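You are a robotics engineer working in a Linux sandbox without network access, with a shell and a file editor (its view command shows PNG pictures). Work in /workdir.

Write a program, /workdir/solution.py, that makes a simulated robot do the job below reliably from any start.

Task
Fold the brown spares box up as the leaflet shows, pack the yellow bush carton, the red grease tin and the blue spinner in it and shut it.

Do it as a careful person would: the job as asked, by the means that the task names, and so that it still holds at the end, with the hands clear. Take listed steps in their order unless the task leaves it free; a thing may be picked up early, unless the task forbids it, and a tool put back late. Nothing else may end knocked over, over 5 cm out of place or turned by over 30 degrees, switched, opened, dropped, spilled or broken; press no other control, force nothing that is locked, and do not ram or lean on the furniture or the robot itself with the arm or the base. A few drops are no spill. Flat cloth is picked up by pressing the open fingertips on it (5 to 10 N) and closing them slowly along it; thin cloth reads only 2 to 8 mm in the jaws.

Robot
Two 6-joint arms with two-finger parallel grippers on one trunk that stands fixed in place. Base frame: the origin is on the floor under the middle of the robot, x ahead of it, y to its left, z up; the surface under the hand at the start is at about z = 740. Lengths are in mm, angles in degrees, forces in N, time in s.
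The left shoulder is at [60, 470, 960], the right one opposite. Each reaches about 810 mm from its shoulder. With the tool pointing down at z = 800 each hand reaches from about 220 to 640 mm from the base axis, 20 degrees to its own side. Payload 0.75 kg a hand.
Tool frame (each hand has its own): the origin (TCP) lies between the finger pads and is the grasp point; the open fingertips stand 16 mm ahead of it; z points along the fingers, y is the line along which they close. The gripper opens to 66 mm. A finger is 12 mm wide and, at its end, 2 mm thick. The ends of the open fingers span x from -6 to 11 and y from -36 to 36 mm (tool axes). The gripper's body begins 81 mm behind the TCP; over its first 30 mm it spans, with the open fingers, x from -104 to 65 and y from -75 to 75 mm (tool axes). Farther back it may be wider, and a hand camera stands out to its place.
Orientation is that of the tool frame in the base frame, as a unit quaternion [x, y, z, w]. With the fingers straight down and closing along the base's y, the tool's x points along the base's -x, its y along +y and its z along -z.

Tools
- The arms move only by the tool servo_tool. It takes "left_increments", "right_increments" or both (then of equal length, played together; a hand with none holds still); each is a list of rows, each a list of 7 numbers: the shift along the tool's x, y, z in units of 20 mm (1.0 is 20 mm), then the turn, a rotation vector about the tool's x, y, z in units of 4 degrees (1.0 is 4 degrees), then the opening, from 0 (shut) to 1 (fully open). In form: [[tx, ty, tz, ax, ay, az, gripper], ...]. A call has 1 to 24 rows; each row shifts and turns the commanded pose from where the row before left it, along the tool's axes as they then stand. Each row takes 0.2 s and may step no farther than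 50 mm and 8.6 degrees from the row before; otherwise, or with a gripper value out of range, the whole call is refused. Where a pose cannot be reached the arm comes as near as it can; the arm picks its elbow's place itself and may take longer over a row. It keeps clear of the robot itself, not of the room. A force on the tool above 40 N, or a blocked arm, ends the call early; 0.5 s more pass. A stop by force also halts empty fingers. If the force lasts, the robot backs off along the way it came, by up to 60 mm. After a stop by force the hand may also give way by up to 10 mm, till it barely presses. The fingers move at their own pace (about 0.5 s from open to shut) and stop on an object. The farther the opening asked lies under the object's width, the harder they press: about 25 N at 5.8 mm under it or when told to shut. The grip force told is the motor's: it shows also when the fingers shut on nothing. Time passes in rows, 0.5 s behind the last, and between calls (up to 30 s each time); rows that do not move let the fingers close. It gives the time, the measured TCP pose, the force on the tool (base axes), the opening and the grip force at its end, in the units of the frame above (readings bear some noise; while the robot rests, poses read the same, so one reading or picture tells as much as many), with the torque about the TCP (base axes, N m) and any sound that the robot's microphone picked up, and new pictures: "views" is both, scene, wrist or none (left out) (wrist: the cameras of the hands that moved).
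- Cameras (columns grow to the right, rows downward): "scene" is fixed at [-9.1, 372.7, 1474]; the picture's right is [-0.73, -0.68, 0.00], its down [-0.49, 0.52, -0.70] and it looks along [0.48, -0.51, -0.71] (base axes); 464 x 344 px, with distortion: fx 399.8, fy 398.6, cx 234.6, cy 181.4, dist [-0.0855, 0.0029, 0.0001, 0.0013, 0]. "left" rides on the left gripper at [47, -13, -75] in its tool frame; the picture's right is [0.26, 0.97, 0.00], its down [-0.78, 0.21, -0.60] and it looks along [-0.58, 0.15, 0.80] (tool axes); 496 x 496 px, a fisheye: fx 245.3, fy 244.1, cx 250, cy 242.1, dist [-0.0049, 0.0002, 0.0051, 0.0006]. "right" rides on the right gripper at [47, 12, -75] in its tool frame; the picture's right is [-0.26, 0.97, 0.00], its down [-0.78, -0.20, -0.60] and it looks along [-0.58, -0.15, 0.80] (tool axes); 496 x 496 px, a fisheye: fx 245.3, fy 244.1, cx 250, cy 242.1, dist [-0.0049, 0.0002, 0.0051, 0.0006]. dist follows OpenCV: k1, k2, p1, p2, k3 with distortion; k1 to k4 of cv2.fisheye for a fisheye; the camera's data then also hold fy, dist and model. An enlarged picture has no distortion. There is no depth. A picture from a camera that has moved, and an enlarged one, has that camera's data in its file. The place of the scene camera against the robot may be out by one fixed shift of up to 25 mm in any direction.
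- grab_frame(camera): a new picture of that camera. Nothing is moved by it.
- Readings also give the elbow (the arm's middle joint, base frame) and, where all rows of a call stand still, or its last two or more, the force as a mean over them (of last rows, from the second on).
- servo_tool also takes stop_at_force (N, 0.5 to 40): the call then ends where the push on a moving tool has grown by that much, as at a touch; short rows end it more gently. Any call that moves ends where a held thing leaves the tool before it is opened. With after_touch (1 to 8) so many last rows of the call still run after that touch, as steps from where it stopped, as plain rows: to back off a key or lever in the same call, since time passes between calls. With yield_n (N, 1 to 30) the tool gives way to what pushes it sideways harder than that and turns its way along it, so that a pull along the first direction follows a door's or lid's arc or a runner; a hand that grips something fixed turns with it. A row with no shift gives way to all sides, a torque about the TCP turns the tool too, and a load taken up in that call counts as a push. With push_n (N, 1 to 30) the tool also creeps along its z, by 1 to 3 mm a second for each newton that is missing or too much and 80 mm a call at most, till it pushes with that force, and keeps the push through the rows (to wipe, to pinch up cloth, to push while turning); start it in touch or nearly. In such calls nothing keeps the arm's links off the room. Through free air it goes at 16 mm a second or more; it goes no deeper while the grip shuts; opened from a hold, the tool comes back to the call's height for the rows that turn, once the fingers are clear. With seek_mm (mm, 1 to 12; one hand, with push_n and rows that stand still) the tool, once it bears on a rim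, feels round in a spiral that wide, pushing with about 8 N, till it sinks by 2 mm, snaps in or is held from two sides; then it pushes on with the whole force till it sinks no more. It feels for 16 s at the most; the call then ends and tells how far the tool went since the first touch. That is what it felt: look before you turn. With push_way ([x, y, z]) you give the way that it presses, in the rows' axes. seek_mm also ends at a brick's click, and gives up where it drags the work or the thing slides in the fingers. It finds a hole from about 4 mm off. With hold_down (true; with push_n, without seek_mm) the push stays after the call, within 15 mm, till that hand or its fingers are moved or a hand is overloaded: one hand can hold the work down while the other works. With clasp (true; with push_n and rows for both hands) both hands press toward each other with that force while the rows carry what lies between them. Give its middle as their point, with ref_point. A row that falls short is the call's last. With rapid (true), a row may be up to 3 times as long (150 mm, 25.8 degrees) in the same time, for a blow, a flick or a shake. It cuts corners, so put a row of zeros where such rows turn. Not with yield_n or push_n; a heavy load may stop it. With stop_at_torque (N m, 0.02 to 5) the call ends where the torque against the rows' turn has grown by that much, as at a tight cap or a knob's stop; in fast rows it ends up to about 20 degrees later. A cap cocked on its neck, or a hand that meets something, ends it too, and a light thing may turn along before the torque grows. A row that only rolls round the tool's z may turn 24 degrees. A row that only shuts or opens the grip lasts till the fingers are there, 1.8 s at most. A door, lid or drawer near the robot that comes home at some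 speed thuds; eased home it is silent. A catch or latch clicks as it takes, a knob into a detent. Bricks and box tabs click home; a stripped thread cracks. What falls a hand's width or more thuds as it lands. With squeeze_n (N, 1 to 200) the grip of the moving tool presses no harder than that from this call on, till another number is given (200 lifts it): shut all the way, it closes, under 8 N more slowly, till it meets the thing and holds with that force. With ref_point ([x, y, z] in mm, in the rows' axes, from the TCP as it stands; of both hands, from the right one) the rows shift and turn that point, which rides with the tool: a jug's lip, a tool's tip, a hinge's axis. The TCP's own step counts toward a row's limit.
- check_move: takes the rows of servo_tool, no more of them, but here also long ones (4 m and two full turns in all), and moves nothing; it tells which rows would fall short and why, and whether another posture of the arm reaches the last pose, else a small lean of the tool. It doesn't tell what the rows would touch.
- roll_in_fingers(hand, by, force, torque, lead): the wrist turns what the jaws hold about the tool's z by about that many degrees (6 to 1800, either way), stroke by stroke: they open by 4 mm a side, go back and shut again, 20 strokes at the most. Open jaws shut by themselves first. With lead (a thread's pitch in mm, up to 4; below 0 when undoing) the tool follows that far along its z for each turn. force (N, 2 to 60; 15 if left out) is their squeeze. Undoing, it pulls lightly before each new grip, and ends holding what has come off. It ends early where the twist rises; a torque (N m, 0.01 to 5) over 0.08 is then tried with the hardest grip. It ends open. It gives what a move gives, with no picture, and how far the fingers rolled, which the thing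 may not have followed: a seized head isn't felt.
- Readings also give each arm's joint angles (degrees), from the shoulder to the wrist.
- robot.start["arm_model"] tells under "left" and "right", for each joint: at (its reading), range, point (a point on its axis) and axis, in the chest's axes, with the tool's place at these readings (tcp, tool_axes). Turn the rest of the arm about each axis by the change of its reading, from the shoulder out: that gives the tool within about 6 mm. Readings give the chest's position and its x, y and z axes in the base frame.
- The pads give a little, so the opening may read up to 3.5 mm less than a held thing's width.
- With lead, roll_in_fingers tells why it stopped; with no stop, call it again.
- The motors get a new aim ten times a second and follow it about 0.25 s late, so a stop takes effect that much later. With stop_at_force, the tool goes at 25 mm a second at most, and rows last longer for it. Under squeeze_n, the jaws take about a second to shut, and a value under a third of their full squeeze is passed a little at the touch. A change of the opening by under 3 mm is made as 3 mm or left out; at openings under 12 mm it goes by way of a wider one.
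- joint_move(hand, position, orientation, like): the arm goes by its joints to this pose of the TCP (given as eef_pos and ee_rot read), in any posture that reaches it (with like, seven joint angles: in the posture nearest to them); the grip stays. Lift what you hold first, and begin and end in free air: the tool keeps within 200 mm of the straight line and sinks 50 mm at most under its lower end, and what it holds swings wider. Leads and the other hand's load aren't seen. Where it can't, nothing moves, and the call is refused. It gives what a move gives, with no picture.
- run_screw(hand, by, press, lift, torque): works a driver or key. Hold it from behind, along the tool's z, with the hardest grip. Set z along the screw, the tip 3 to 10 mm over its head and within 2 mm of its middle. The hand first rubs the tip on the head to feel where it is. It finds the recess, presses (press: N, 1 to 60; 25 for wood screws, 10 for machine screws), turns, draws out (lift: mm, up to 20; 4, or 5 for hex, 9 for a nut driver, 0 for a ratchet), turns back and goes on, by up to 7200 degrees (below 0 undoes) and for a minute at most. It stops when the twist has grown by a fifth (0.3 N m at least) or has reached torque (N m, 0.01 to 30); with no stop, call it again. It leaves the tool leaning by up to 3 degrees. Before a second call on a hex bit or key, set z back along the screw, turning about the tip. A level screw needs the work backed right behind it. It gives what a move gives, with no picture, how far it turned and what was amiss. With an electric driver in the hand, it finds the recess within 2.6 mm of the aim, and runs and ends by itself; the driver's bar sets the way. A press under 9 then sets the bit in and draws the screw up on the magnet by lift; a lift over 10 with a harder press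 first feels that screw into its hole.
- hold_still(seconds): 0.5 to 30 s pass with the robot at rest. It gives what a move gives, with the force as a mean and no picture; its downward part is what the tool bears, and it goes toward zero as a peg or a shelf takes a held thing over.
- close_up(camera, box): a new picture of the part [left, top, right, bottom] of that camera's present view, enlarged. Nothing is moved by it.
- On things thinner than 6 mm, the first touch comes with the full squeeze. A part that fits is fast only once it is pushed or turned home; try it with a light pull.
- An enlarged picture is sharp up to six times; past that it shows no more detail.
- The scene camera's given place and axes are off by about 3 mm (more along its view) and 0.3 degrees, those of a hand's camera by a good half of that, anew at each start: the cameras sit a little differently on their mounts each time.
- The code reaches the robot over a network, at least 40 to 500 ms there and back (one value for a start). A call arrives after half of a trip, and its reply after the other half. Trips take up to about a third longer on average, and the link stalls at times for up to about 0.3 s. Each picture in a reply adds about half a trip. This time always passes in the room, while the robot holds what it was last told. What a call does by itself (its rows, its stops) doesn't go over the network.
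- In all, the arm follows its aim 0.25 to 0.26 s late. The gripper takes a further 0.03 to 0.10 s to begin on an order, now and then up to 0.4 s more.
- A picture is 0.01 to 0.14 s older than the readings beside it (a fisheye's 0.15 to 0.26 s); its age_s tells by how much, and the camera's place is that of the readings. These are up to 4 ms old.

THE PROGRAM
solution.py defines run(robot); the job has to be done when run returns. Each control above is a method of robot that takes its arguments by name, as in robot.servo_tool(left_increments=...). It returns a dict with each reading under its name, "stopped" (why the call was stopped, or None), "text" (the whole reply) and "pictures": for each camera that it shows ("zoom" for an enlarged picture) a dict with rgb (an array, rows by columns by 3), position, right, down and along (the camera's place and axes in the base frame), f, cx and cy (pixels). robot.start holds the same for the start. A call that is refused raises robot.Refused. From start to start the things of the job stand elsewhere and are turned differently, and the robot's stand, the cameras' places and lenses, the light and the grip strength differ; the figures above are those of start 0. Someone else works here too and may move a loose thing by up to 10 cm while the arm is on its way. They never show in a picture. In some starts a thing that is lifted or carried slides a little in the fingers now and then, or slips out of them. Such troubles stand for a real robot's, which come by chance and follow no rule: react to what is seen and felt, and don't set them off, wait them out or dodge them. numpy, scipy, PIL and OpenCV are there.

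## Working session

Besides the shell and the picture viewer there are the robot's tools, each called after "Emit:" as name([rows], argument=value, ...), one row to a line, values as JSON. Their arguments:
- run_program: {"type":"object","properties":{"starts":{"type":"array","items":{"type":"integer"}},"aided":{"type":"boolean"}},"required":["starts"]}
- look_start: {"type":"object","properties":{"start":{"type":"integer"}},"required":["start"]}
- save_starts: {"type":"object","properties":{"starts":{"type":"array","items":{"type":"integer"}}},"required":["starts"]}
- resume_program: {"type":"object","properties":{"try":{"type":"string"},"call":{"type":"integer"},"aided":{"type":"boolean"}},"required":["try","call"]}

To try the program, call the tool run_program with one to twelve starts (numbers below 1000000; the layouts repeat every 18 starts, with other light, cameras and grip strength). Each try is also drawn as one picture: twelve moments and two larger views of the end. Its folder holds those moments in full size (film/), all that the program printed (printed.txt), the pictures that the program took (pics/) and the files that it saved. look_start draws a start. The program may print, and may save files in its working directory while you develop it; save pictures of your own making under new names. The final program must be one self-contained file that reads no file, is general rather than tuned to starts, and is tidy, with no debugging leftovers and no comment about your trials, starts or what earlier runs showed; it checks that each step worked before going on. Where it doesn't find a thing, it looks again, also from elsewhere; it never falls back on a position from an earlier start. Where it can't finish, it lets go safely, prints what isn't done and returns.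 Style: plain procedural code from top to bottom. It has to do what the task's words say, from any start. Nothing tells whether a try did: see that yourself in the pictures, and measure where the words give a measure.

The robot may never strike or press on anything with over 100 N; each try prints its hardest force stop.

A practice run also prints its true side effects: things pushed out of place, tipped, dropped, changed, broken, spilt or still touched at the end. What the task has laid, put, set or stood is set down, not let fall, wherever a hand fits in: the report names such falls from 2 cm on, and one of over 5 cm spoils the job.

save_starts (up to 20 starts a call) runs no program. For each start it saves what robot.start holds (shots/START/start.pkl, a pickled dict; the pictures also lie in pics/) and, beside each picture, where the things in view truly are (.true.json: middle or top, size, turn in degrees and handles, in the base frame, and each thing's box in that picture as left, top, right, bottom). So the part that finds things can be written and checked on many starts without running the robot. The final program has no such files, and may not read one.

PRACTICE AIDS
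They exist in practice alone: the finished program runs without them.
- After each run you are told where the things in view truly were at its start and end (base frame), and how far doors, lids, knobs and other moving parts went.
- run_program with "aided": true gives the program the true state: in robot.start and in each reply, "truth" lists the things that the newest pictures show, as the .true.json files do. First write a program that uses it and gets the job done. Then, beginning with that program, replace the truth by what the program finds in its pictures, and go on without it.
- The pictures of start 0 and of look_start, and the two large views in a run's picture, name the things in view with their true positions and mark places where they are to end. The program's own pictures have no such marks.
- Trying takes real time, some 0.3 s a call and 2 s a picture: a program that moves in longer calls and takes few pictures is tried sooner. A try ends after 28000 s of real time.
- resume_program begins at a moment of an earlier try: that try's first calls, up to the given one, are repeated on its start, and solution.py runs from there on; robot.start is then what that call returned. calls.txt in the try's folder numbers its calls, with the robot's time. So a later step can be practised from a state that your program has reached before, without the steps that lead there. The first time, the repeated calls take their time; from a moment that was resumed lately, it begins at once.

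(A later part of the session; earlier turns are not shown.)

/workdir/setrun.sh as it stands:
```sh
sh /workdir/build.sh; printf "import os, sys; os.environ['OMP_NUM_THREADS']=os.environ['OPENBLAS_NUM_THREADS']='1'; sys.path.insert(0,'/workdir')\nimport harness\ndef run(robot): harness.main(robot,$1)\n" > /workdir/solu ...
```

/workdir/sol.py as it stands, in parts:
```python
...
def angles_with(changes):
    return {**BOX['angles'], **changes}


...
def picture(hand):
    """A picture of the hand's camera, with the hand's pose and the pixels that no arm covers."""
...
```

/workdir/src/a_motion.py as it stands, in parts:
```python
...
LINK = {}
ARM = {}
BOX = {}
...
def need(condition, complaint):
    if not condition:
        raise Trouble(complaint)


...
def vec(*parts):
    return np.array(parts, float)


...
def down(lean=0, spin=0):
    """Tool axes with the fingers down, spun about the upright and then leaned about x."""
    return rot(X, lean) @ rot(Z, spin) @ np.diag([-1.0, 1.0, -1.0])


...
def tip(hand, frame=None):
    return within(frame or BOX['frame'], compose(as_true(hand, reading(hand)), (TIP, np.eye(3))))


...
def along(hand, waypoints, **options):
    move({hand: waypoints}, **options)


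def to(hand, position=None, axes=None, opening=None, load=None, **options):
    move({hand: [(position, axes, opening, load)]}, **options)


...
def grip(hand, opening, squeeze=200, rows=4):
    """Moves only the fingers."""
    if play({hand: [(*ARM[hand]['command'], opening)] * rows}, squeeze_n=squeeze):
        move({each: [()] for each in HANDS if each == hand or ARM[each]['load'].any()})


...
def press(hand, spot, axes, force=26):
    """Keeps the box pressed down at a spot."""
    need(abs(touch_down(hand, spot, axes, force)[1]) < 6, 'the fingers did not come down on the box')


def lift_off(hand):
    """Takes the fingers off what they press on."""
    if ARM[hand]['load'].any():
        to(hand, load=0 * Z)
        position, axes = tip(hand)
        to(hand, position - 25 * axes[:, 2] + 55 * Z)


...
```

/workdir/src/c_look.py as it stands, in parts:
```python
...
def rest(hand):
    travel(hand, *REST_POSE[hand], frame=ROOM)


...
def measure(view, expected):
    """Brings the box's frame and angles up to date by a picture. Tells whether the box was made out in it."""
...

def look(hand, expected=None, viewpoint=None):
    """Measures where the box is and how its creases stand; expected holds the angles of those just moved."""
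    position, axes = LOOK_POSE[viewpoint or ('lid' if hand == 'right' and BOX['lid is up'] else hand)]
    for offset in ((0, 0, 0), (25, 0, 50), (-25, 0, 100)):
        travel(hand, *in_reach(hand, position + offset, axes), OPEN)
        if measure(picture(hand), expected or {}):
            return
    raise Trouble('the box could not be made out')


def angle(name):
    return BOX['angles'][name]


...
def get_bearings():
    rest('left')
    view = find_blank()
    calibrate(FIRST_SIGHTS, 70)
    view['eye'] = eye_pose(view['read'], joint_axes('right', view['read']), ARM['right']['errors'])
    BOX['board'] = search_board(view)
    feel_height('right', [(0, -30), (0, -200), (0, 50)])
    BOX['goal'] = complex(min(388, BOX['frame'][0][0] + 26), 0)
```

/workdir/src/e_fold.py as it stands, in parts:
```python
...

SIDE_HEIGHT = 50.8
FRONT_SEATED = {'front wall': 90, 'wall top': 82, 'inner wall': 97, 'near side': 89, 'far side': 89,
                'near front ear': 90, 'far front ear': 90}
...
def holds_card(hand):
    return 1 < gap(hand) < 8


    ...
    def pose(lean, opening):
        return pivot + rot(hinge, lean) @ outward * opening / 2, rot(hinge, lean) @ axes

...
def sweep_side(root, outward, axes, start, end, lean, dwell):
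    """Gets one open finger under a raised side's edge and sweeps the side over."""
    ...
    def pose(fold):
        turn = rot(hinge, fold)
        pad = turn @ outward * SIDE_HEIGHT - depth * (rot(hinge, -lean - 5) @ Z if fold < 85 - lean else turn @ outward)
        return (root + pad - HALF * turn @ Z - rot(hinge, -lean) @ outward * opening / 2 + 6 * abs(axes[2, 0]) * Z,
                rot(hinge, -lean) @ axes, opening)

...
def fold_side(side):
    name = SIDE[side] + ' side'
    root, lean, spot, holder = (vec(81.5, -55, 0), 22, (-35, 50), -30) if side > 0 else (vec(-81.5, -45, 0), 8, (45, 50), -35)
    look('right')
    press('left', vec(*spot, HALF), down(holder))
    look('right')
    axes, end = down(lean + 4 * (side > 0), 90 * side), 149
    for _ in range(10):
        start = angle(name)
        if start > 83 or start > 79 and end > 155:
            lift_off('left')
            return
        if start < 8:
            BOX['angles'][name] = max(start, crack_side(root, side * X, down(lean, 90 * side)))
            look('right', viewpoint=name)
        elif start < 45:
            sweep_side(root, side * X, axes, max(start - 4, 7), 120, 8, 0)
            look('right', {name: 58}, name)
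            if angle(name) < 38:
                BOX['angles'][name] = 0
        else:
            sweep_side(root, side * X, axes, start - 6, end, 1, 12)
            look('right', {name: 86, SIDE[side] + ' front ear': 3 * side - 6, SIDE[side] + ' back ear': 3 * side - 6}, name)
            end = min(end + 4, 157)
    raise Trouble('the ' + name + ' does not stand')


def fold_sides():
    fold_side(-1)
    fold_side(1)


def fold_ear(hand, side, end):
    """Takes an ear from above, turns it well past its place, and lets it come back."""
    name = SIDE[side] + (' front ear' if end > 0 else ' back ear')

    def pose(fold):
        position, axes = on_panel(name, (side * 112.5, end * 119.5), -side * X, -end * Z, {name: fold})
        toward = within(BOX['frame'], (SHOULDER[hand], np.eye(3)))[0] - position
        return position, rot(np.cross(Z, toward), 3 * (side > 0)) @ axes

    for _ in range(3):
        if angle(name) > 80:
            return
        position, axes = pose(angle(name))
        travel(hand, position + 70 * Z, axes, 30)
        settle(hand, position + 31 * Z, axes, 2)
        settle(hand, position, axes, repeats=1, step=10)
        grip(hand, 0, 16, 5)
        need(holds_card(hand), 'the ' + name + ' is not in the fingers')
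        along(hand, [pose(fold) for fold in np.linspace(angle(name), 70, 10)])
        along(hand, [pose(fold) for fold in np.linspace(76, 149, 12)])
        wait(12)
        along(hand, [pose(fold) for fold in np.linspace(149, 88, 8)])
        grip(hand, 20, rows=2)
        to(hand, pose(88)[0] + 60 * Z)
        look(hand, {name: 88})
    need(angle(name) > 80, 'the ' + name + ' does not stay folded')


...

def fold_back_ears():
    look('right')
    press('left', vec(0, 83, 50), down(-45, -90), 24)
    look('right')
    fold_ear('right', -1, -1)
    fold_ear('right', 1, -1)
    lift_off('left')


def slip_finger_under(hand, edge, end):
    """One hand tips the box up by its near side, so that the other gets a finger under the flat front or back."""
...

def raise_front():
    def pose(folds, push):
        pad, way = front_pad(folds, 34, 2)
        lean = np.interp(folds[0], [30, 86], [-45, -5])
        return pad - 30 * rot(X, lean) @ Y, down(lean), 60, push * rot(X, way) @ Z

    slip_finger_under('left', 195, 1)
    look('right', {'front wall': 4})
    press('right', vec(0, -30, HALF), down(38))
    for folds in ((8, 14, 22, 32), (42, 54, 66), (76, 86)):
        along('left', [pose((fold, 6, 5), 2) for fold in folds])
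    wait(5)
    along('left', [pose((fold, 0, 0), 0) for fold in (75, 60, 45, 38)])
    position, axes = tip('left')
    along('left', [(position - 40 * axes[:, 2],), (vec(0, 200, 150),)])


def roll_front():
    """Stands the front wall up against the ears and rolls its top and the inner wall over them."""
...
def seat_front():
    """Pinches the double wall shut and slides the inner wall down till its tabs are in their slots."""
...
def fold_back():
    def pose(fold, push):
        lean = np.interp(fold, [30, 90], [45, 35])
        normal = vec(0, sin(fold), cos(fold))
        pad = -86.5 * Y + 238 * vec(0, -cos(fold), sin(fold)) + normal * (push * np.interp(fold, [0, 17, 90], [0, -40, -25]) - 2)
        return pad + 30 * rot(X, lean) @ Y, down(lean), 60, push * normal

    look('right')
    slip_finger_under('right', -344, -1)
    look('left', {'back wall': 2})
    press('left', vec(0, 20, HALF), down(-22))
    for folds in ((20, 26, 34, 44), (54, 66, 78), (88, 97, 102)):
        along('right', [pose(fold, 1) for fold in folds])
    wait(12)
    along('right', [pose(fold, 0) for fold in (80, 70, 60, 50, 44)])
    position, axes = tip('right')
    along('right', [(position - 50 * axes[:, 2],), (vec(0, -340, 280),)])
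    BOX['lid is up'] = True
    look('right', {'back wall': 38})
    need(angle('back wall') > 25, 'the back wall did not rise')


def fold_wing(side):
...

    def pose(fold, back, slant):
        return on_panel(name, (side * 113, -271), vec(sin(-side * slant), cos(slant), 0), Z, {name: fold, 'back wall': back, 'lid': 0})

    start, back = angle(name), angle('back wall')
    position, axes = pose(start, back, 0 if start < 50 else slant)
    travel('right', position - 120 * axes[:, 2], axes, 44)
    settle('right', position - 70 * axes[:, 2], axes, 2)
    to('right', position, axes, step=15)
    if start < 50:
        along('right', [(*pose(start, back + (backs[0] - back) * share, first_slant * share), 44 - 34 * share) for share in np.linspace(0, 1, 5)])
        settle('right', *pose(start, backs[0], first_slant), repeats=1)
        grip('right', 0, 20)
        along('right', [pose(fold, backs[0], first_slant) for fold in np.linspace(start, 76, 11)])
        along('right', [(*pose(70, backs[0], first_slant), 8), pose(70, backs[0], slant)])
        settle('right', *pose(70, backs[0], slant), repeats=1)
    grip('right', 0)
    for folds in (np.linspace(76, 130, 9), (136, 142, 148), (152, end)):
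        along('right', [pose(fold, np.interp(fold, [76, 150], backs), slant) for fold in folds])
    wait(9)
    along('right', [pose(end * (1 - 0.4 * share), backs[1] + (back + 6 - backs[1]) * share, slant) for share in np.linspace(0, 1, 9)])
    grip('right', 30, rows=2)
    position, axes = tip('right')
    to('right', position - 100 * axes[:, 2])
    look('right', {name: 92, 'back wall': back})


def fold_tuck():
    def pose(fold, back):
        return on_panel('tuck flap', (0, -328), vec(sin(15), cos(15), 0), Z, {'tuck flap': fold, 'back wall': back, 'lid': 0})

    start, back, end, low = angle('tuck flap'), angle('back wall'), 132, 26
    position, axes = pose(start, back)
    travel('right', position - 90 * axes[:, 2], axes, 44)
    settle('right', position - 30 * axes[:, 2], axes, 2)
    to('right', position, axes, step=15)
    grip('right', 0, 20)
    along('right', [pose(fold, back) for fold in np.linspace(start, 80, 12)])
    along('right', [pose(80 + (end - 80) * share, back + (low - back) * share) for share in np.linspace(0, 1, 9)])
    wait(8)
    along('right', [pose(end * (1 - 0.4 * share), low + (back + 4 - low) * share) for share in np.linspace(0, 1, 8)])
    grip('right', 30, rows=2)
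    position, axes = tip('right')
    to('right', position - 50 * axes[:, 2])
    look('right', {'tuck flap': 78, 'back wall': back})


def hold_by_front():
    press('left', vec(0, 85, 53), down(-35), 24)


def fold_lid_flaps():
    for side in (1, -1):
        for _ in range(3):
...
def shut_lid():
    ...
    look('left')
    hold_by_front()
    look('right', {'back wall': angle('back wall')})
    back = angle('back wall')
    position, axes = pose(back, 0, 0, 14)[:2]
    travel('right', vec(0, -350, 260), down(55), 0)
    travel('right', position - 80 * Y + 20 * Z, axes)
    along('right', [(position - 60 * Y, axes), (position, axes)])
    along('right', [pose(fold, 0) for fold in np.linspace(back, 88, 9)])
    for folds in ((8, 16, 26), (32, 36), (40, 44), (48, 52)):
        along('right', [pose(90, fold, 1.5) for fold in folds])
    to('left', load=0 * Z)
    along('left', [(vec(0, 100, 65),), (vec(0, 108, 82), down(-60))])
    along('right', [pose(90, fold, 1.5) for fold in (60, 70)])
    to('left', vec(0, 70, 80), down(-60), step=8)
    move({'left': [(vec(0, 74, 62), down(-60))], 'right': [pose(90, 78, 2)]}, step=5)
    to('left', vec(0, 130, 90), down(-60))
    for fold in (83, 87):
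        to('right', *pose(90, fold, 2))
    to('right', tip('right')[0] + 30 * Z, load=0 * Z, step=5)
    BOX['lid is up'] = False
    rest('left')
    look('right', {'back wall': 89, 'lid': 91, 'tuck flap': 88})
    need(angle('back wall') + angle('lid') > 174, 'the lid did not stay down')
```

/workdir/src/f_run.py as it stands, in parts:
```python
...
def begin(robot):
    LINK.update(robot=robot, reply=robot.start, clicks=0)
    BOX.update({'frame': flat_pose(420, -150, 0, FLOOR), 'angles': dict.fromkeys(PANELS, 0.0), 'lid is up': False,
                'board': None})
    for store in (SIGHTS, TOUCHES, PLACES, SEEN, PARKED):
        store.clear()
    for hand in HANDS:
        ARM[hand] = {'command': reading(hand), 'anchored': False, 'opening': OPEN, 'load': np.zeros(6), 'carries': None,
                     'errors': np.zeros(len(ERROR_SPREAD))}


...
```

```bash
cd /workdir && cp -r src old/src_092 && python3 - <<'E'
import re
def sub(f,a,b,n=1):
    s=open(f).read(); assert s.count(a)>=1,(f,a); assert n==0 or s.count(a)==n,(f,a,s.count(a)); open(f,'w').write(s.replace(a,b))
c='src/c_look.py'; e='src/e_fold.py'; r='src/f_run.py'; a='src/a_motion.py'
sub(c,'''def look(hand, expected=None, viewpoint=None):
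    """Measures where the box is and how its creases stand; expected holds the angles of those just moved."""''','''def expect(angles):
    """Notes the angles at which the creases about to be moved should come to rest, for the next look."""
    BOX['expected'].update(angles)


def look(hand, viewpoint=None):
    """Measures where the box is and how its creases stand."""''')
sub(c,'''        if measure(picture(hand), expected or {}):
            return''','''        if measure(picture(hand), BOX['expected']):
            BOX['expected'] = {}
            return''')
sub(r,"""'lid is up': False,
                'board': None})""","""'expected': {},
                'lid is up': False, 'board': None})""")
sub(e,"""            look('right', viewpoint=name)
        elif start < 45:
            sweep_side(root, side * X, axes, max(start - 4, 7), 120, 8, 0)
            look('right', {name: 58}, name)
""","""            look('right', name)
        elif start < 45:
            expect({name: 58})
            sweep_side(root, side * X, axes, max(start - 4, 7), 120, 8, 0)
            look('right', name)
""")
sub(e,"""            sweep_side(root, side * X, axes, start - 6, end, 1, 12)
            look('right', {name: 86, SIDE[side] + ' front ear': 3 * side - 6, SIDE[side] + ' back ear': 3 * side - 6}, name)
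""","""            expect({name: 86, SIDE[side] + ' front ear': 3 * side - 6, SIDE[side] + ' back ear': 3 * side - 6})
            sweep_side(root, side * X, axes, start - 6, end, 1, 12)
            look('right', name)
""")
sub(e,"""    fold_side(-1)
    fold_side(1)
""","""    for side in SIDE:
        if angle(SIDE[side] + ' side') < 80:
            fold_side(side)
""")
sub(e,"""        need(holds_card(hand), 'the ' + name + ' is not in the fingers')
        along(hand, [pose(fold) for fold in np.linspace(angle(name), 70, 10)])""","""        need(holds_card(hand), 'the ' + name + ' is not in the fingers')
        expect({name: 88})
        along(hand, [pose(fold) for fold in np.linspace(angle(name), 70, 10)])""")
sub(e,"look(hand, {name: 88})","look(hand)")
sub(e,"""def fold_back_ears():
    look('right')
    press('left', vec(0, 83, 50), down(-45, -90), 24)
""",'''def hold_by_front(spot, axes):
    """The left hand presses on the top of the front wall, slightly inward so that the box does not tip."""
    press('left', spot, axes, 24)
    to('left', spot + 5 * abs(axes[2, 0]) * Z, axes, load=vec(0, -3, -24), rest=2)


def fold_back_ears():
    look('right')
    hold_by_front(vec(0, 83, 50), down(-45, -90))
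''')
sub(e,"""    look('right', {'front wall': 4})
    press('right', vec(0, -30, HALF), down(38))
""","""    expect({'front wall': 4})
    look('right')
    press('right', vec(0, -30, HALF), down(38))
    expect({'front wall': 45, 'wall top': 3, 'inner wall': 3})
""")
sub(e,"""    raise_front()
    look('left', {'front wall': 45, 'wall top': 3, 'inner wall': 3})
    need(angle('front wall') > 25, 'the front wall did not rise')
    LINK['clicks'] = 0
    roll_front()
    seat_front()
    need(LINK['clicks'] >= 2, 'the tabs of the inner wall did not click into their slots')
    BOX['angles'].update(FRONT_SEATED)
    look('left')
""","""    if angle('front wall') < 25:
        raise_front()
    else:
        press('right', vec(0, -30, HALF), down(38))
    look('left')
    need(angle('front wall') > 25, 'the front wall did not rise')
    expect({'front wall': 41, 'wall top': 55, 'inner wall': 64})
    LINK['clicks'] = 0
    roll_front()
    seat_front()
    need(LINK['clicks'] >= 2, 'the tabs of the inner wall did not click into their slots')
    BOX.update(angles=angles_with(FRONT_SEATED), expected={})
    look('left')
""")
sub(e,"""    look('right')
    slip_finger_under('right', -344, -1)
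    look('left', {'back wall': 2})
    press('left', vec(0, 20, HALF), down(-22))
""","""    look('right')
    if angle('back wall') > 25:
        return
    slip_finger_under('right', -344, -1)
    expect({'back wall': 2})
    look('left')
    press('left', vec(0, 20, HALF), down(-22))
    expect({'back wall': 38})
    BOX['lid is up'] = True
""")
sub(e,"""    BOX['lid is up'] = True
    look('right', {'back wall': 38})
""","""    look('right')
""")
sub(e,"""    to('right', position, axes, step=15)
    if start < 50:""","""    to('right', position, axes, step=15)
    expect({name: 92, 'back wall': back})
    if start < 50:""")
sub(e,"    look('right', {name: 92, 'back wall': back})","    look('right')")
sub(e,"""    grip('right', 0, 20)
    along('right', [pose(fold, back) for fold in np.linspace(start, 80, 12)])""","""    grip('right', 0, 20)
    need(holds_card('right'), 'the tuck flap is not in the fingers')
    expect({'tuck flap': 78, 'back wall': back})
    along('right', [pose(fold, back) for fold in np.linspace(start, 80, 12)])""")
sub(e,"    look('right', {'tuck flap': 78, 'back wall': back})","    look('right')")
sub(e,"""        grip('right', 0, 20)
        along('right', [pose(fold, backs[0], first_slant)""","""        grip('right', 0, 20)
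        need(holds_card('right'), 'the ' + name + ' is not in the fingers')
        along('right', [pose(fold, backs[0], first_slant)""")
sub(e,"""def hold_by_front():
    press('left', vec(0, 85, 53), down(-35), 24)


def fold_lid_flaps():
""","""def hold_clear_of_lid():
    lift_off('left')
    hold_by_front(vec(0, 85, 53), down(-35))


def fold_lid_flaps():
    if not ARM['left']['load'].any():
        look('left')
        press('left', vec(0, 20, HALF), down(-22))
        expect({'back wall': angle('back wall')})
        look('right')
""")
sub(e,"""    lift_off('left')
    hold_by_front()
    for _""","""    hold_clear_of_lid()
    for _""")
sub(e,"""    hold_by_front()
    look('right', {'back wall': angle('back wall')})
    back = angle('back wall')
    position, axes = pose(back, 0, 0, 14)[:2]""","""    hold_clear_of_lid()
    expect({'back wall': angle('back wall')})
    look('right')
    back, lid = angle('back wall'), angle('lid')
    position, axes = pose(back, lid, 0, 14)[:2]""")
sub(e,"""    along('right', [pose(fold, 0) for fold in np.linspace(back, 88, 9)])
    for folds in ((8, 16, 26), (32, 36), (40, 44), (48, 52)):
        along('right', [pose(90, fold, 1.5) for fold in folds])
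""","""    expect({'back wall': 89, 'lid': 91, 'tuck flap': 88})
    along('right', [pose(fold, lid) for fold in np.linspace(back, 88, 9)])
    for folds in ((8, 16, 26), (32, 36), (40, 44), (48, 52)):
        if folds[0] > lid:
            along('right', [pose(90, fold, 1.5) for fold in folds])
""")
sub(e,"""    BOX['lid is up'] = False
    rest('left')
    look('right', {'back wall': 89, 'lid': 91, 'tuck flap': 88})
    need(angle('back wall') + angle('lid') > 174, 'the lid did not stay down')""","""    rest('left')
    look('right', 'right')
    need(angle('back wall') + angle('lid') > 172, 'the lid did not stay down')""")
sub(e,"SIDE_HEIGHT = 50.8\nFRONT_SEATED = {'front wall': 90, 'wall top': 82, 'inner wall': 97,","SIDE_HEIGHT = 50.8\nFRONT_SEATED = {'front wall': 90, 'wall top': 83, 'inner wall': 96,")
E
grep -n "look(" src/*.py | grep "{"; grep -n "lid is up" src/*.py; sh setrun.sh "use='vision',strict=3"
```

```text
src/c_look.py:52:    position, axes = LOOK_POSE[viewpoint or ('lid' if hand == 'right' and BOX['lid is up'] else hand)]
src/e_fold.py:305:    BOX['lid is up'] = True
src/f_run.py:33:                'lid is up': False, 'board': None})
```

Emit:
run_program(starts=[0,1,3,4,6,7,8,9,10,11,13,15], aided=true)

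```text
start 0: the program ran to its end; ended at 1345 s after 783 calls; force stops 0; side effects: none; picture: runs/093_start0/film.png
truly, at the start (base frame, mm): brown spares box middle [482.0, -146.0, 749.0], turned 170.0 degrees; yellow bush carton middle [297.0, 60.0, 758.0], turned -88.0 degrees; brown spares box inside top [481.0, -148.0, 751.0], turned 170.0 degrees; red grease tin middle [481.0, 205.0, 755.0], turned -33.0 degrees; blue spinner middle [314.0, 159.0, 758.0], turned -101.0 degrees; brown spares box right side middle [376.0, -127.0, 749.0], turned to -0.0 degrees (shut 90.0, open 0.0); purple plug middle [543.0, 291.0, 746.0], turned 90.0 degrees; brown spares box right front ear middle [396.0, -17.0, 749.0], turned to -0.0 degrees (shut 90.0, open 0.0); red plug middle [543.0, 333.0, 746.0], turned 90.0 degrees; white plug middle [543.0, 375.0, 746.0], turned 90.0 degrees; brown spares box right back ear middle [356.0, -237.0, 749.0], turned to 0.0 degrees (shut 90.0, open 0.0); black work board middle [454.0, -198.0, 744.0], turned -89.0 degrees; brown spares box front wall middle [502.0, -36.0, 749.0], turned to -0.0 degrees (shut 90.0, open 0.0); brown spares box wall top middle [507.0, -8.0, 749.0], turned to 0.0 degrees (shut 90.0, open 0.0); brown spares box back wall middle [462.0, -257.0, 749.0], turned to -0.0 degrees (shut 90.0, open 0.0); brown spares box inner wall middle [512.0, 20.0, 749.0], turned to 0.0 degrees (shut 90.0, open 0.0)
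truly, at the end (base frame, mm): brown spares box middle [385.0, -12.0, 749.0], turned 174.0 degrees; yellow bush carton middle [359.0, 12.0, 761.0], turned -96.0 degrees; brown spares box inside top [385.0, -14.0, 751.0], turned 174.0 degrees; red grease tin middle [354.0, -47.0, 761.0], turned -40.0 degrees; blue spinner middle [411.0, -16.0, 761.0], turned -107.0 degrees; brown spares box wall top middle [394.0, 71.0, 801.0], turned to 80.1 degrees (shut 90.0, open 0.0); red plug middle [543.0, 333.0, 746.0], turned 90.0 degrees; brown spares box right front ear middle [341.0, 76.0, 776.0], turned to 89.6 degrees (shut 90.0, open 0.0); purple plug middle [543.0, 291.0, 746.0], turned 90.0 degrees; white plug middle [543.0, 375.0, 746.0], turned 90.0 degrees; brown spares box lid flap middle [393.0, 62.0, 790.0], turned to 89.9 degrees (shut 90.0, open 0.0); brown spares box front wall middle [394.0, 74.0, 775.0], turned to 89.5 degrees (shut 90.0, open 0.0); brown spares box inner wall middle [393.0, 67.0, 776.0], turned to 99.0 degrees (shut 90.0, open 0.0); black work board middle [453.0, -198.0, 744.0], turned -89.0 degrees; brown spares box right lid wing middle [308.0, -7.0, 786.0], turned to 90.6 degrees (shut 90.0, open 0.0); brown spares box right side middle [304.0, -4.0, 775.0], turned to 88.9 degrees (shut 90.0, open 0.0)
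truly, parts that move: brown spares box right side turns from 90 (shut) to 0 (open) degrees: -0 at the start, -0 to 146.8 on the way, 88.9 at the end; brown spares box right front ear turns from 90 (shut) to 0 (open) degrees: -0 at the start, -27.9 to 149 on the way, 89.6 at the end; brown spares box right back ear turns from 90 (shut) to 0 (open) degrees: 0 at the start, -27.9 to 149 on the way, 89.4 at the end; brown spares box front wall turns from 90 (shut) to 0 (open) degrees: -0 at the start, -0 to 90.9 on the way, 89.5 at the end; brown spares box wall top turns from 90 (shut) to 0 (open) degrees: 0 at the start, 0 to 97.5 on the way, 80.1 at the end; brown spares box back wall turns from 90 (shut) to 0 (open) degrees: -0 at the start, -1.7 to 87.4 on the way, 87.2 at the end; brown spares box inner wall turns from 90 (shut) to 0 (open) degrees: 0 at the start, 0 to 106.3 on the way, 99 at the end; brown spares box left side turns from 90 (shut) to 0 (open) degrees: -0 at the start, -0 to 140.1 on the way, 90.6 at the end
The box is folded, packed and shut.

start 1: the program ran to its end; ended at 1718 s after 882 calls; force stops 0; side effects: none; picture: runs/093_start1/film.png
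truly, at the start (base frame, mm): brown spares box middle [444.0, -206.0, 749.0], turned 180.0 degrees; yellow bush carton middle [610.0, 48.0, 758.0], turned -142.0 degrees; brown spares box inside top [444.0, -208.0, 751.0], turned 180.0 degrees; red grease tin middle [434.0, 106.0, 758.0], turned -144.0 degrees; blue spinner middle [320.0, 90.0, 758.0], turned -81.0 degrees; brown spares box right front ear middle [338.0, -93.0, 749.0], turned to -0.0 degrees (shut 90.0, open 0.0); brown spares box right side middle [337.0, -206.0, 749.0], turned to -0.0 degrees (shut 90.0, open 0.0); brown spares box front wall middle [445.0, -94.0, 749.0], turned to -0.0 degrees (shut 90.0, open 0.0); brown spares box inner wall middle [445.0, -37.0, 749.0], turned to 0.0 degrees (shut 90.0, open 0.0); brown spares box wall top middle [445.0, -65.0, 749.0], turned to -0.0 degrees (shut 90.0, open 0.0); brown spares box right back ear middle [337.0, -317.0, 749.0], turned to 0.0 degrees (shut 90.0, open 0.0); black work board middle [444.0, -253.0, 744.0], turned -90.0 degrees; brown spares box back wall middle [444.0, -318.0, 749.0], turned to -0.0 degrees (shut 90.0, open 0.0); brown spares box left front ear middle [552.0, -94.0, 749.0], turned to -0.0 degrees (shut 90.0, open 0.0); purple plug middle [543.0, 241.0, 746.0], turned 90.0 degrees; brown spares box left side middle [552.0, -207.0, 749.0], turned to -0.0 degrees (shut 90.0, open 0.0)
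truly, at the end (base frame, mm): brown spares box middle [374.0, -4.0, 749.0], turned 178.0 degrees; yellow bush carton middle [340.0, 22.0, 761.0], turned 83.0 degrees; brown spares box inside top [374.0, -5.0, 751.0], turned 178.0 degrees; red grease tin middle [347.0, -38.0, 761.0], turned -147.0 degrees; blue spinner middle [384.0, 50.0, 761.0], turned -85.0 degrees; brown spares box wall top middle [377.0, 80.0, 801.0], turned to 80.2 degrees (shut 90.0, open 0.0); brown spares box lid flap middle [377.0, 71.0, 794.0], turned to 90.6 degrees (shut 90.0, open 0.0); brown spares box right front ear middle [325.0, 82.0, 775.0], turned to 89.6 degrees (shut 90.0, open 0.0); brown spares box front wall middle [377.0, 83.0, 775.0], turned to 89.5 degrees (shut 90.0, open 0.0); white plug middle [543.0, 325.0, 746.0], turned 90.0 degrees; red plug middle [543.0, 283.0, 746.0], turned 90.0 degrees; brown spares box inner wall middle [377.0, 76.0, 776.0], turned to 98.9 degrees (shut 90.0, open 0.0); purple plug middle [543.0, 241.0, 746.0], turned 90.0 degrees; black work board middle [443.0, -252.0, 744.0], turned -90.0 degrees; brown spares box lid middle [374.0, -11.0, 808.0], turned to 87.6 degrees (shut 90.0, open 0.0); brown spares box right lid wing middle [298.0, -3.0, 789.0], turned to 93.3 degrees (shut 90.0, open 0.0)
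truly, parts that move: brown spares box right front ear turns from 90 (shut) to 0 (open) degrees: -0 at the start, -21.9 to 148.6 on the way, 89.6 at the end; brown spares box right side turns from 90 (shut) to 0 (open) degrees: -0 at the start, -0 to 144 on the way, 89.6 at the end; brown spares box front wall turns from 90 (shut) to 0 (open) degrees: -0 at the start, -0 to 91.7 on the way, 89.5 at the end; brown spares box inner wall turns from 90 (shut) to 0 (open) degrees: 0 at the start, 0 to 106.1 on the way, 98.9 at the end; brown spares box wall top turns from 90 (shut) to 0 (open) degrees: -0 at the start, -0 to 97.5 on the way, 80.2 at the end; brown spares box right back ear turns from 90 (shut) to 0 (open) degrees: 0 at the start, -21.8 to 149.4 on the way, 89.4 at the end; brown spares box back wall turns from 90 (shut) to 0 (open) degrees: -0 at the start, -1.7 to 88 on the way, 87.1 at the end; brown spares box left front ear turns from 90 (shut) to 0 (open) degrees: -0 at the start, -11.6 to 147.1 on the way, 89.6 at the end
While folding the wings and the tuck flap: the fingers did not come down on the box.
The box is folded, packed and shut.

start 3: the program ran to its end; ended at 1355 s after 808 calls; force stops 0; side effects: none; picture: runs/093_start3/film.png
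truly, at the start (base frame, mm): brown spares box middle [456.0, -78.0, 749.0], turned 180.0 degrees; yellow bush carton middle [607.0, 166.0, 758.0], turned 176.0 degrees; brown spares box inside top [456.0, -79.0, 751.0], turned 180.0 degrees; red grease tin middle [542.0, 183.0, 758.0], turned 178.0 degrees; blue spinner middle [352.0, 223.0, 758.0], turned 139.0 degrees; brown spares box right side middle [349.0, -77.0, 749.0], turned to -0.0 degrees (shut 90.0, open 0.0); brown spares box inner wall middle [457.0, 92.0, 749.0], turned to 0.0 degrees (shut 90.0, open 0.0); brown spares box right back ear middle [349.0, -189.0, 749.0], turned to 0.0 degrees (shut 90.0, open 0.0); brown spares box right front ear middle [350.0, 35.0, 749.0], turned to -0.0 degrees (shut 90.0, open 0.0); brown spares box wall top middle [457.0, 63.0, 749.0], turned to -0.0 degrees (shut 90.0, open 0.0); brown spares box front wall middle [457.0, 35.0, 749.0], turned to -0.0 degrees (shut 90.0, open 0.0); black work board middle [456.0, -124.0, 744.0], turned -90.0 degrees; purple plug middle [543.0, 341.0, 746.0], turned 90.0 degrees; brown spares box back wall middle [456.0, -190.0, 749.0], turned to -0.0 degrees (shut 90.0, open 0.0); red plug middle [543.0, 383.0, 746.0], turned 90.0 degrees; brown spares box right lid wing middle [359.0, -300.0, 749.0], turned to 0.0 degrees (shut 90.0, open 0.0)
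truly, at the end (base frame, mm): brown spares box middle [386.0, -5.0, 749.0], turned 180.0 degrees; yellow bush carton middle [360.0, 13.0, 761.0], turned -90.0 degrees; brown spares box inside top [386.0, -6.0, 751.0], turned 180.0 degrees; red grease tin middle [360.0, -43.0, 761.0], turned 146.0 degrees; blue spinner middle [411.0, -9.0, 761.0], turned 138.0 degrees; brown spares box wall top middle [386.0, 79.0, 801.0], turned to 80.2 degrees (shut 90.0, open 0.0); purple plug middle [543.0, 341.0, 746.0], turned 90.0 degrees; brown spares box right front ear middle [334.0, 79.0, 775.0], turned to 89.6 degrees (shut 90.0, open 0.0); brown spares box lid flap middle [386.0, 70.0, 791.0], turned to 90.0 degrees (shut 90.0, open 0.0); red plug middle [543.0, 383.0, 746.0], turned 90.0 degrees; brown spares box front wall middle [386.0, 82.0, 775.0], turned to 89.5 degrees (shut 90.0, open 0.0); brown spares box inner wall middle [386.0, 75.0, 776.0], turned to 98.9 degrees (shut 90.0, open 0.0); white plug middle [543.0, 425.0, 746.0], turned 90.0 degrees; brown spares box lid middle [386.0, -12.0, 806.0], turned to 88.8 degrees (shut 90.0, open 0.0); brown spares box right lid wing middle [310.0, -8.0, 787.0], turned to 93.7 degrees (shut 90.0, open 0.0); brown spares box back wall middle [386.0, -93.0, 775.0], turned to 87.2 degrees (shut 90.0, open 0.0)
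truly, parts that move: brown spares box right side turns from 90 (shut) to 0 (open) degrees: -0 at the start, -0 to 146.7 on the way, 89.8 at the end; brown spares box inner wall turns from 90 (shut) to 0 (open) degrees: 0 at the start, 0 to 107.4 on the way, 98.9 at the end; brown spares box right back ear turns from 90 (shut) to 0 (open) degrees: 0 at the start, -27.9 to 148.9 on the way, 89.4 at the end; brown spares box right front ear turns from 90 (shut) to 0 (open) degrees: -0 at the start, -27.9 to 148.9 on the way, 89.6 at the end; brown spares box wall top turns from 90 (shut) to 0 (open) degrees: -0 at the start, -0 to 97.3 on the way, 80.2 at the end; brown spares box front wall turns from 90 (shut) to 0 (open) degrees: -0 at the start, -0 to 90.7 on the way, 89.5 at the end; brown spares box back wall turns from 90 (shut) to 0 (open) degrees: -0 at the start, -1.7 to 87.5 on the way, 87.2 at the end; brown spares box right lid wing turns from 90 (shut) to 0 (open) degrees: 0 at the start, 0 to 157.2 on the way, 93.7 at the end
The box is folded, packed and shut.

start 4: the program ran to its end; ended at 1638 s after 884 calls; force stops 0; side effects: none; picture: runs/093_start4/film.png
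truly, at the start (base frame, mm): brown spares box middle [457.0, -78.0, 749.0], turned 179.0 degrees; yellow bush carton middle [623.0, 227.0, 758.0], turned 3.0 degrees; brown spares box inside top [457.0, -79.0, 751.0], turned 179.0 degrees; red grease tin middle [438.0, 184.0, 758.0], turned 123.0 degrees; blue spinner middle [319.0, 104.0, 758.0], turned 116.0 degrees; brown spares box right side middle [350.0, -77.0, 749.0], turned to -0.0 degrees (shut 90.0, open 0.0); brown spares box right back ear middle [349.0, -189.0, 749.0], turned to 0.0 degrees (shut 90.0, open 0.0); brown spares box right front ear middle [351.0, 36.0, 749.0], turned to -0.0 degrees (shut 90.0, open 0.0); black work board middle [456.0, -124.0, 744.0], turned -91.0 degrees; brown spares box inner wall middle [458.0, 92.0, 749.0], turned to 0.0 degrees (shut 90.0, open 0.0); brown spares box wall top middle [458.0, 63.0, 749.0], turned to -0.0 degrees (shut 90.0, open 0.0); brown spares box back wall middle [456.0, -190.0, 749.0], turned to -0.0 degrees (shut 90.0, open 0.0); brown spares box front wall middle [458.0, 35.0, 749.0], turned to -0.0 degrees (shut 90.0, open 0.0); brown spares box right lid wing middle [358.0, -299.0, 749.0], turned to 0.0 degrees (shut 90.0, open 0.0); brown spares box lid middle [455.0, -297.0, 749.0], turned to 0.0 degrees (shut 90.0, open 0.0); brown spares box left side middle [564.0, -79.0, 749.0], turned to -0.0 degrees (shut 90.0, open 0.0)
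truly, at the end (base frame, mm): brown spares box middle [396.0, 9.0, 749.0], turned 179.0 degrees; yellow bush carton middle [368.0, 33.0, 761.0], turned -91.0 degrees; brown spares box inside top [396.0, 7.0, 751.0], turned 179.0 degrees; red grease tin middle [370.0, -28.0, 761.0], turned 122.0 degrees; blue spinner middle [424.0, 3.0, 761.0], turned 114.0 degrees; brown spares box wall top middle [398.0, 93.0, 801.0], turned to 80.2 degrees (shut 90.0, open 0.0); brown spares box right front ear middle [346.0, 94.0, 775.0], turned to 89.6 degrees (shut 90.0, open 0.0); brown spares box front wall middle [399.0, 96.0, 775.0], turned to 89.5 degrees (shut 90.0, open 0.0); brown spares box lid flap middle [398.0, 84.0, 783.0], turned to 88.2 degrees (shut 90.0, open 0.0); brown spares box inner wall middle [398.0, 89.0, 776.0], turned to 98.8 degrees (shut 90.0, open 0.0); purple plug middle [543.0, 341.0, 746.0], turned 90.0 degrees; red plug middle [543.0, 383.0, 746.0], turned 90.0 degrees; white plug middle [543.0, 425.0, 746.0], turned 90.0 degrees; brown spares box right lid wing middle [320.0, 7.0, 782.0], turned to 91.1 degrees (shut 90.0, open 0.0); brown spares box lid middle [396.0, 2.0, 802.0], turned to 91.4 degrees (shut 90.0, open 0.0); brown spares box right side middle [315.0, 11.0, 775.0], turned to 89.8 degrees (shut 90.0, open 0.0)
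truly, parts that move: brown spares box right side turns from 90 (shut) to 0 (open) degrees: -0 at the start, -0 to 146.7 on the way, 89.8 at the end; brown spares box right back ear turns from 90 (shut) to 0 (open) degrees: 0 at the start, -27.9 to 149 on the way, 89.4 at the end; brown spares box right front ear turns from 90 (shut) to 0 (open) degrees: -0 at the start, -27.9 to 148.7 on the way, 89.6 at the end; brown spares box inner wall turns from 90 (shut) to 0 (open) degrees: 0 at the start, 0 to 108.1 on the way, 98.8 at the end; brown spares box wall top turns from 90 (shut) to 0 (open) degrees: -0 at the start, -0 to 97.7 on the way, 80.2 at the end; brown spares box back wall turns from 90 (shut) to 0 (open) degrees: -0 at the start, -1.7 to 88.6 on the way, 87.4 at the end; brown spares box front wall turns from 90 (shut) to 0 (open) degrees: -0 at the start, -0 to 90.6 on the way, 89.5 at the end; brown spares box right lid wing turns from 90 (shut) to 0 (open) degrees: 0 at the start, 0 to 152.8 on the way, 91.1 at the end
The box is folded, packed and shut.

start 6: the program ran to its end; ended at 1374 s after 793 calls; force stops 0; side effects: none; picture: runs/093_start6/film.png
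truly, at the start (base frame, mm): brown spares box middle [418.0, -44.0, 749.0], turned 179.0 degrees; yellow bush carton middle [287.0, 175.0, 758.0], turned 8.0 degrees; brown spares box inside top [418.0, -46.0, 751.0], turned 179.0 degrees; red grease tin middle [419.0, 208.0, 758.0], turned 13.0 degrees; blue spinner middle [423.0, 275.0, 758.0], turned -170.0 degrees; brown spares box right back ear middle [309.0, -153.0, 749.0], turned to 0.0 degrees (shut 90.0, open 0.0); brown spares box right side middle [311.0, -42.0, 749.0], turned to -0.0 degrees (shut 90.0, open 0.0); brown spares box back wall middle [416.0, -156.0, 749.0], turned to -0.0 degrees (shut 90.0, open 0.0); black work board middle [417.0, -91.0, 744.0], turned -91.0 degrees; brown spares box inner wall middle [421.0, 126.0, 749.0], turned to 0.0 degrees (shut 90.0, open 0.0); brown spares box right lid wing middle [317.0, -264.0, 749.0], turned to 0.0 degrees (shut 90.0, open 0.0); brown spares box wall top middle [421.0, 97.0, 749.0], turned to -0.0 degrees (shut 90.0, open 0.0); brown spares box lid middle [414.0, -263.0, 749.0], turned to 0.0 degrees (shut 90.0, open 0.0); brown spares box right front ear middle [313.0, 71.0, 749.0], turned to -0.0 degrees (shut 90.0, open 0.0); brown spares box left back ear middle [523.0, -158.0, 749.0], turned to 0.0 degrees (shut 90.0, open 0.0); brown spares box front wall middle [420.0, 68.0, 749.0], turned to -0.0 degrees (shut 90.0, open 0.0)
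truly, at the end (base frame, mm): brown spares box middle [380.0, -1.0, 749.0], turned 176.0 degrees; yellow bush carton middle [355.0, 21.0, 761.0], turned -94.0 degrees; brown spares box inside top [380.0, -3.0, 751.0], turned 176.0 degrees; red grease tin middle [351.0, -36.0, 761.0], turned 7.0 degrees; blue spinner middle [408.0, -9.0, 761.0], turned -172.0 degrees; purple plug middle [493.0, 391.0, 746.0], turned 90.0 degrees; brown spares box wall top middle [387.0, 82.0, 801.0], turned to 82.2 degrees (shut 90.0, open 0.0); red plug middle [493.0, 433.0, 746.0], turned 90.0 degrees; brown spares box right front ear middle [334.0, 86.0, 776.0], turned to 89.6 degrees (shut 90.0, open 0.0); brown spares box lid flap middle [386.0, 73.0, 790.0], turned to 89.9 degrees (shut 90.0, open 0.0); brown spares box front wall middle [387.0, 85.0, 775.0], turned to 89.5 degrees (shut 90.0, open 0.0); white plug middle [493.0, 475.0, 746.0], turned 90.0 degrees; brown spares box inner wall middle [387.0, 78.0, 776.0], turned to 96.9 degrees (shut 90.0, open 0.0); purple lead middle [612.0, 390.0, 743.0]; brown spares box right lid wing middle [305.0, 1.0, 786.0], turned to 93.1 degrees (shut 90.0, open 0.0); brown spares box lid middle [380.0, -9.0, 806.0], turned to 88.9 degrees (shut 90.0, open 0.0)
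truly, parts that move: brown spares box right back ear turns from 90 (shut) to 0 (open) degrees: 0 at the start, -24 to 149.4 on the way, 89.4 at the end; brown spares box right side turns from 90 (shut) to 0 (open) degrees: -0 at the start, -0 to 144.8 on the way, 89 at the end; brown spares box back wall turns from 90 (shut) to 0 (open) degrees: -0 at the start, -1.8 to 87.9 on the way, 87.2 at the end; brown spares box inner wall turns from 90 (shut) to 0 (open) degrees: 0 at the start, 0 to 106.2 on the way, 96.9 at the end; brown spares box right lid wing turns from 90 (shut) to 0 (open) degrees: 0 at the start, 0 to 156.2 on the way, 93.1 at the end; brown spares box wall top turns from 90 (shut) to 0 (open) degrees: -0 at the start, -0 to 97.2 on the way, 82.2 at the end; brown spares box lid turns from 90 (shut) to 0 (open) degrees: 0 at the start, -8.6 to 89.5 on the way, 88.9 at the end; brown spares box right front ear turns from 90 (shut) to 0 (open) degrees: -0 at the start, -24.1 to 148.5 on the way, 89.6 at the end
The box is folded, packed and shut.

start 7: the program ran to its end; ended at 1532 s after 923 calls; force stops 0; side effects: none; picture: runs/093_start7/film.png
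truly, at the start (base frame, mm): brown spares box middle [412.0, -138.0, 749.0], turned 179.0 degrees; yellow bush carton middle [554.0, 187.0, 758.0], turned 159.0 degrees; brown spares box inside top [412.0, -139.0, 751.0], turned 179.0 degrees; red grease tin middle [396.0, 172.0, 758.0], turned 46.0 degrees; blue spinner middle [527.0, 52.0, 758.0], turned -45.0 degrees; brown spares box right side middle [305.0, -136.0, 749.0], turned to -0.0 degrees (shut 90.0, open 0.0); brown spares box right front ear middle [307.0, -23.0, 749.0], turned to -0.0 degrees (shut 90.0, open 0.0); brown spares box front wall middle [414.0, -25.0, 749.0], turned to -0.0 degrees (shut 90.0, open 0.0); black work board middle [411.0, -184.0, 744.0], turned -91.0 degrees; brown spares box wall top middle [414.0, 3.0, 749.0], turned to -0.0 degrees (shut 90.0, open 0.0); brown spares box right back ear middle [303.0, -248.0, 749.0], turned to 0.0 degrees (shut 90.0, open 0.0); brown spares box back wall middle [410.0, -250.0, 749.0], turned to -0.0 degrees (shut 90.0, open 0.0); brown spares box inner wall middle [415.0, 32.0, 749.0], turned to 0.0 degrees (shut 90.0, open 0.0); brown spares box left side middle [519.0, -139.0, 749.0], turned to -0.0 degrees (shut 90.0, open 0.0); brown spares box left front ear middle [521.0, -27.0, 749.0], turned to -0.0 degrees (shut 90.0, open 0.0); brown spares box left back ear middle [517.0, -251.0, 749.0], turned to 0.0 degrees (shut 90.0, open 0.0)
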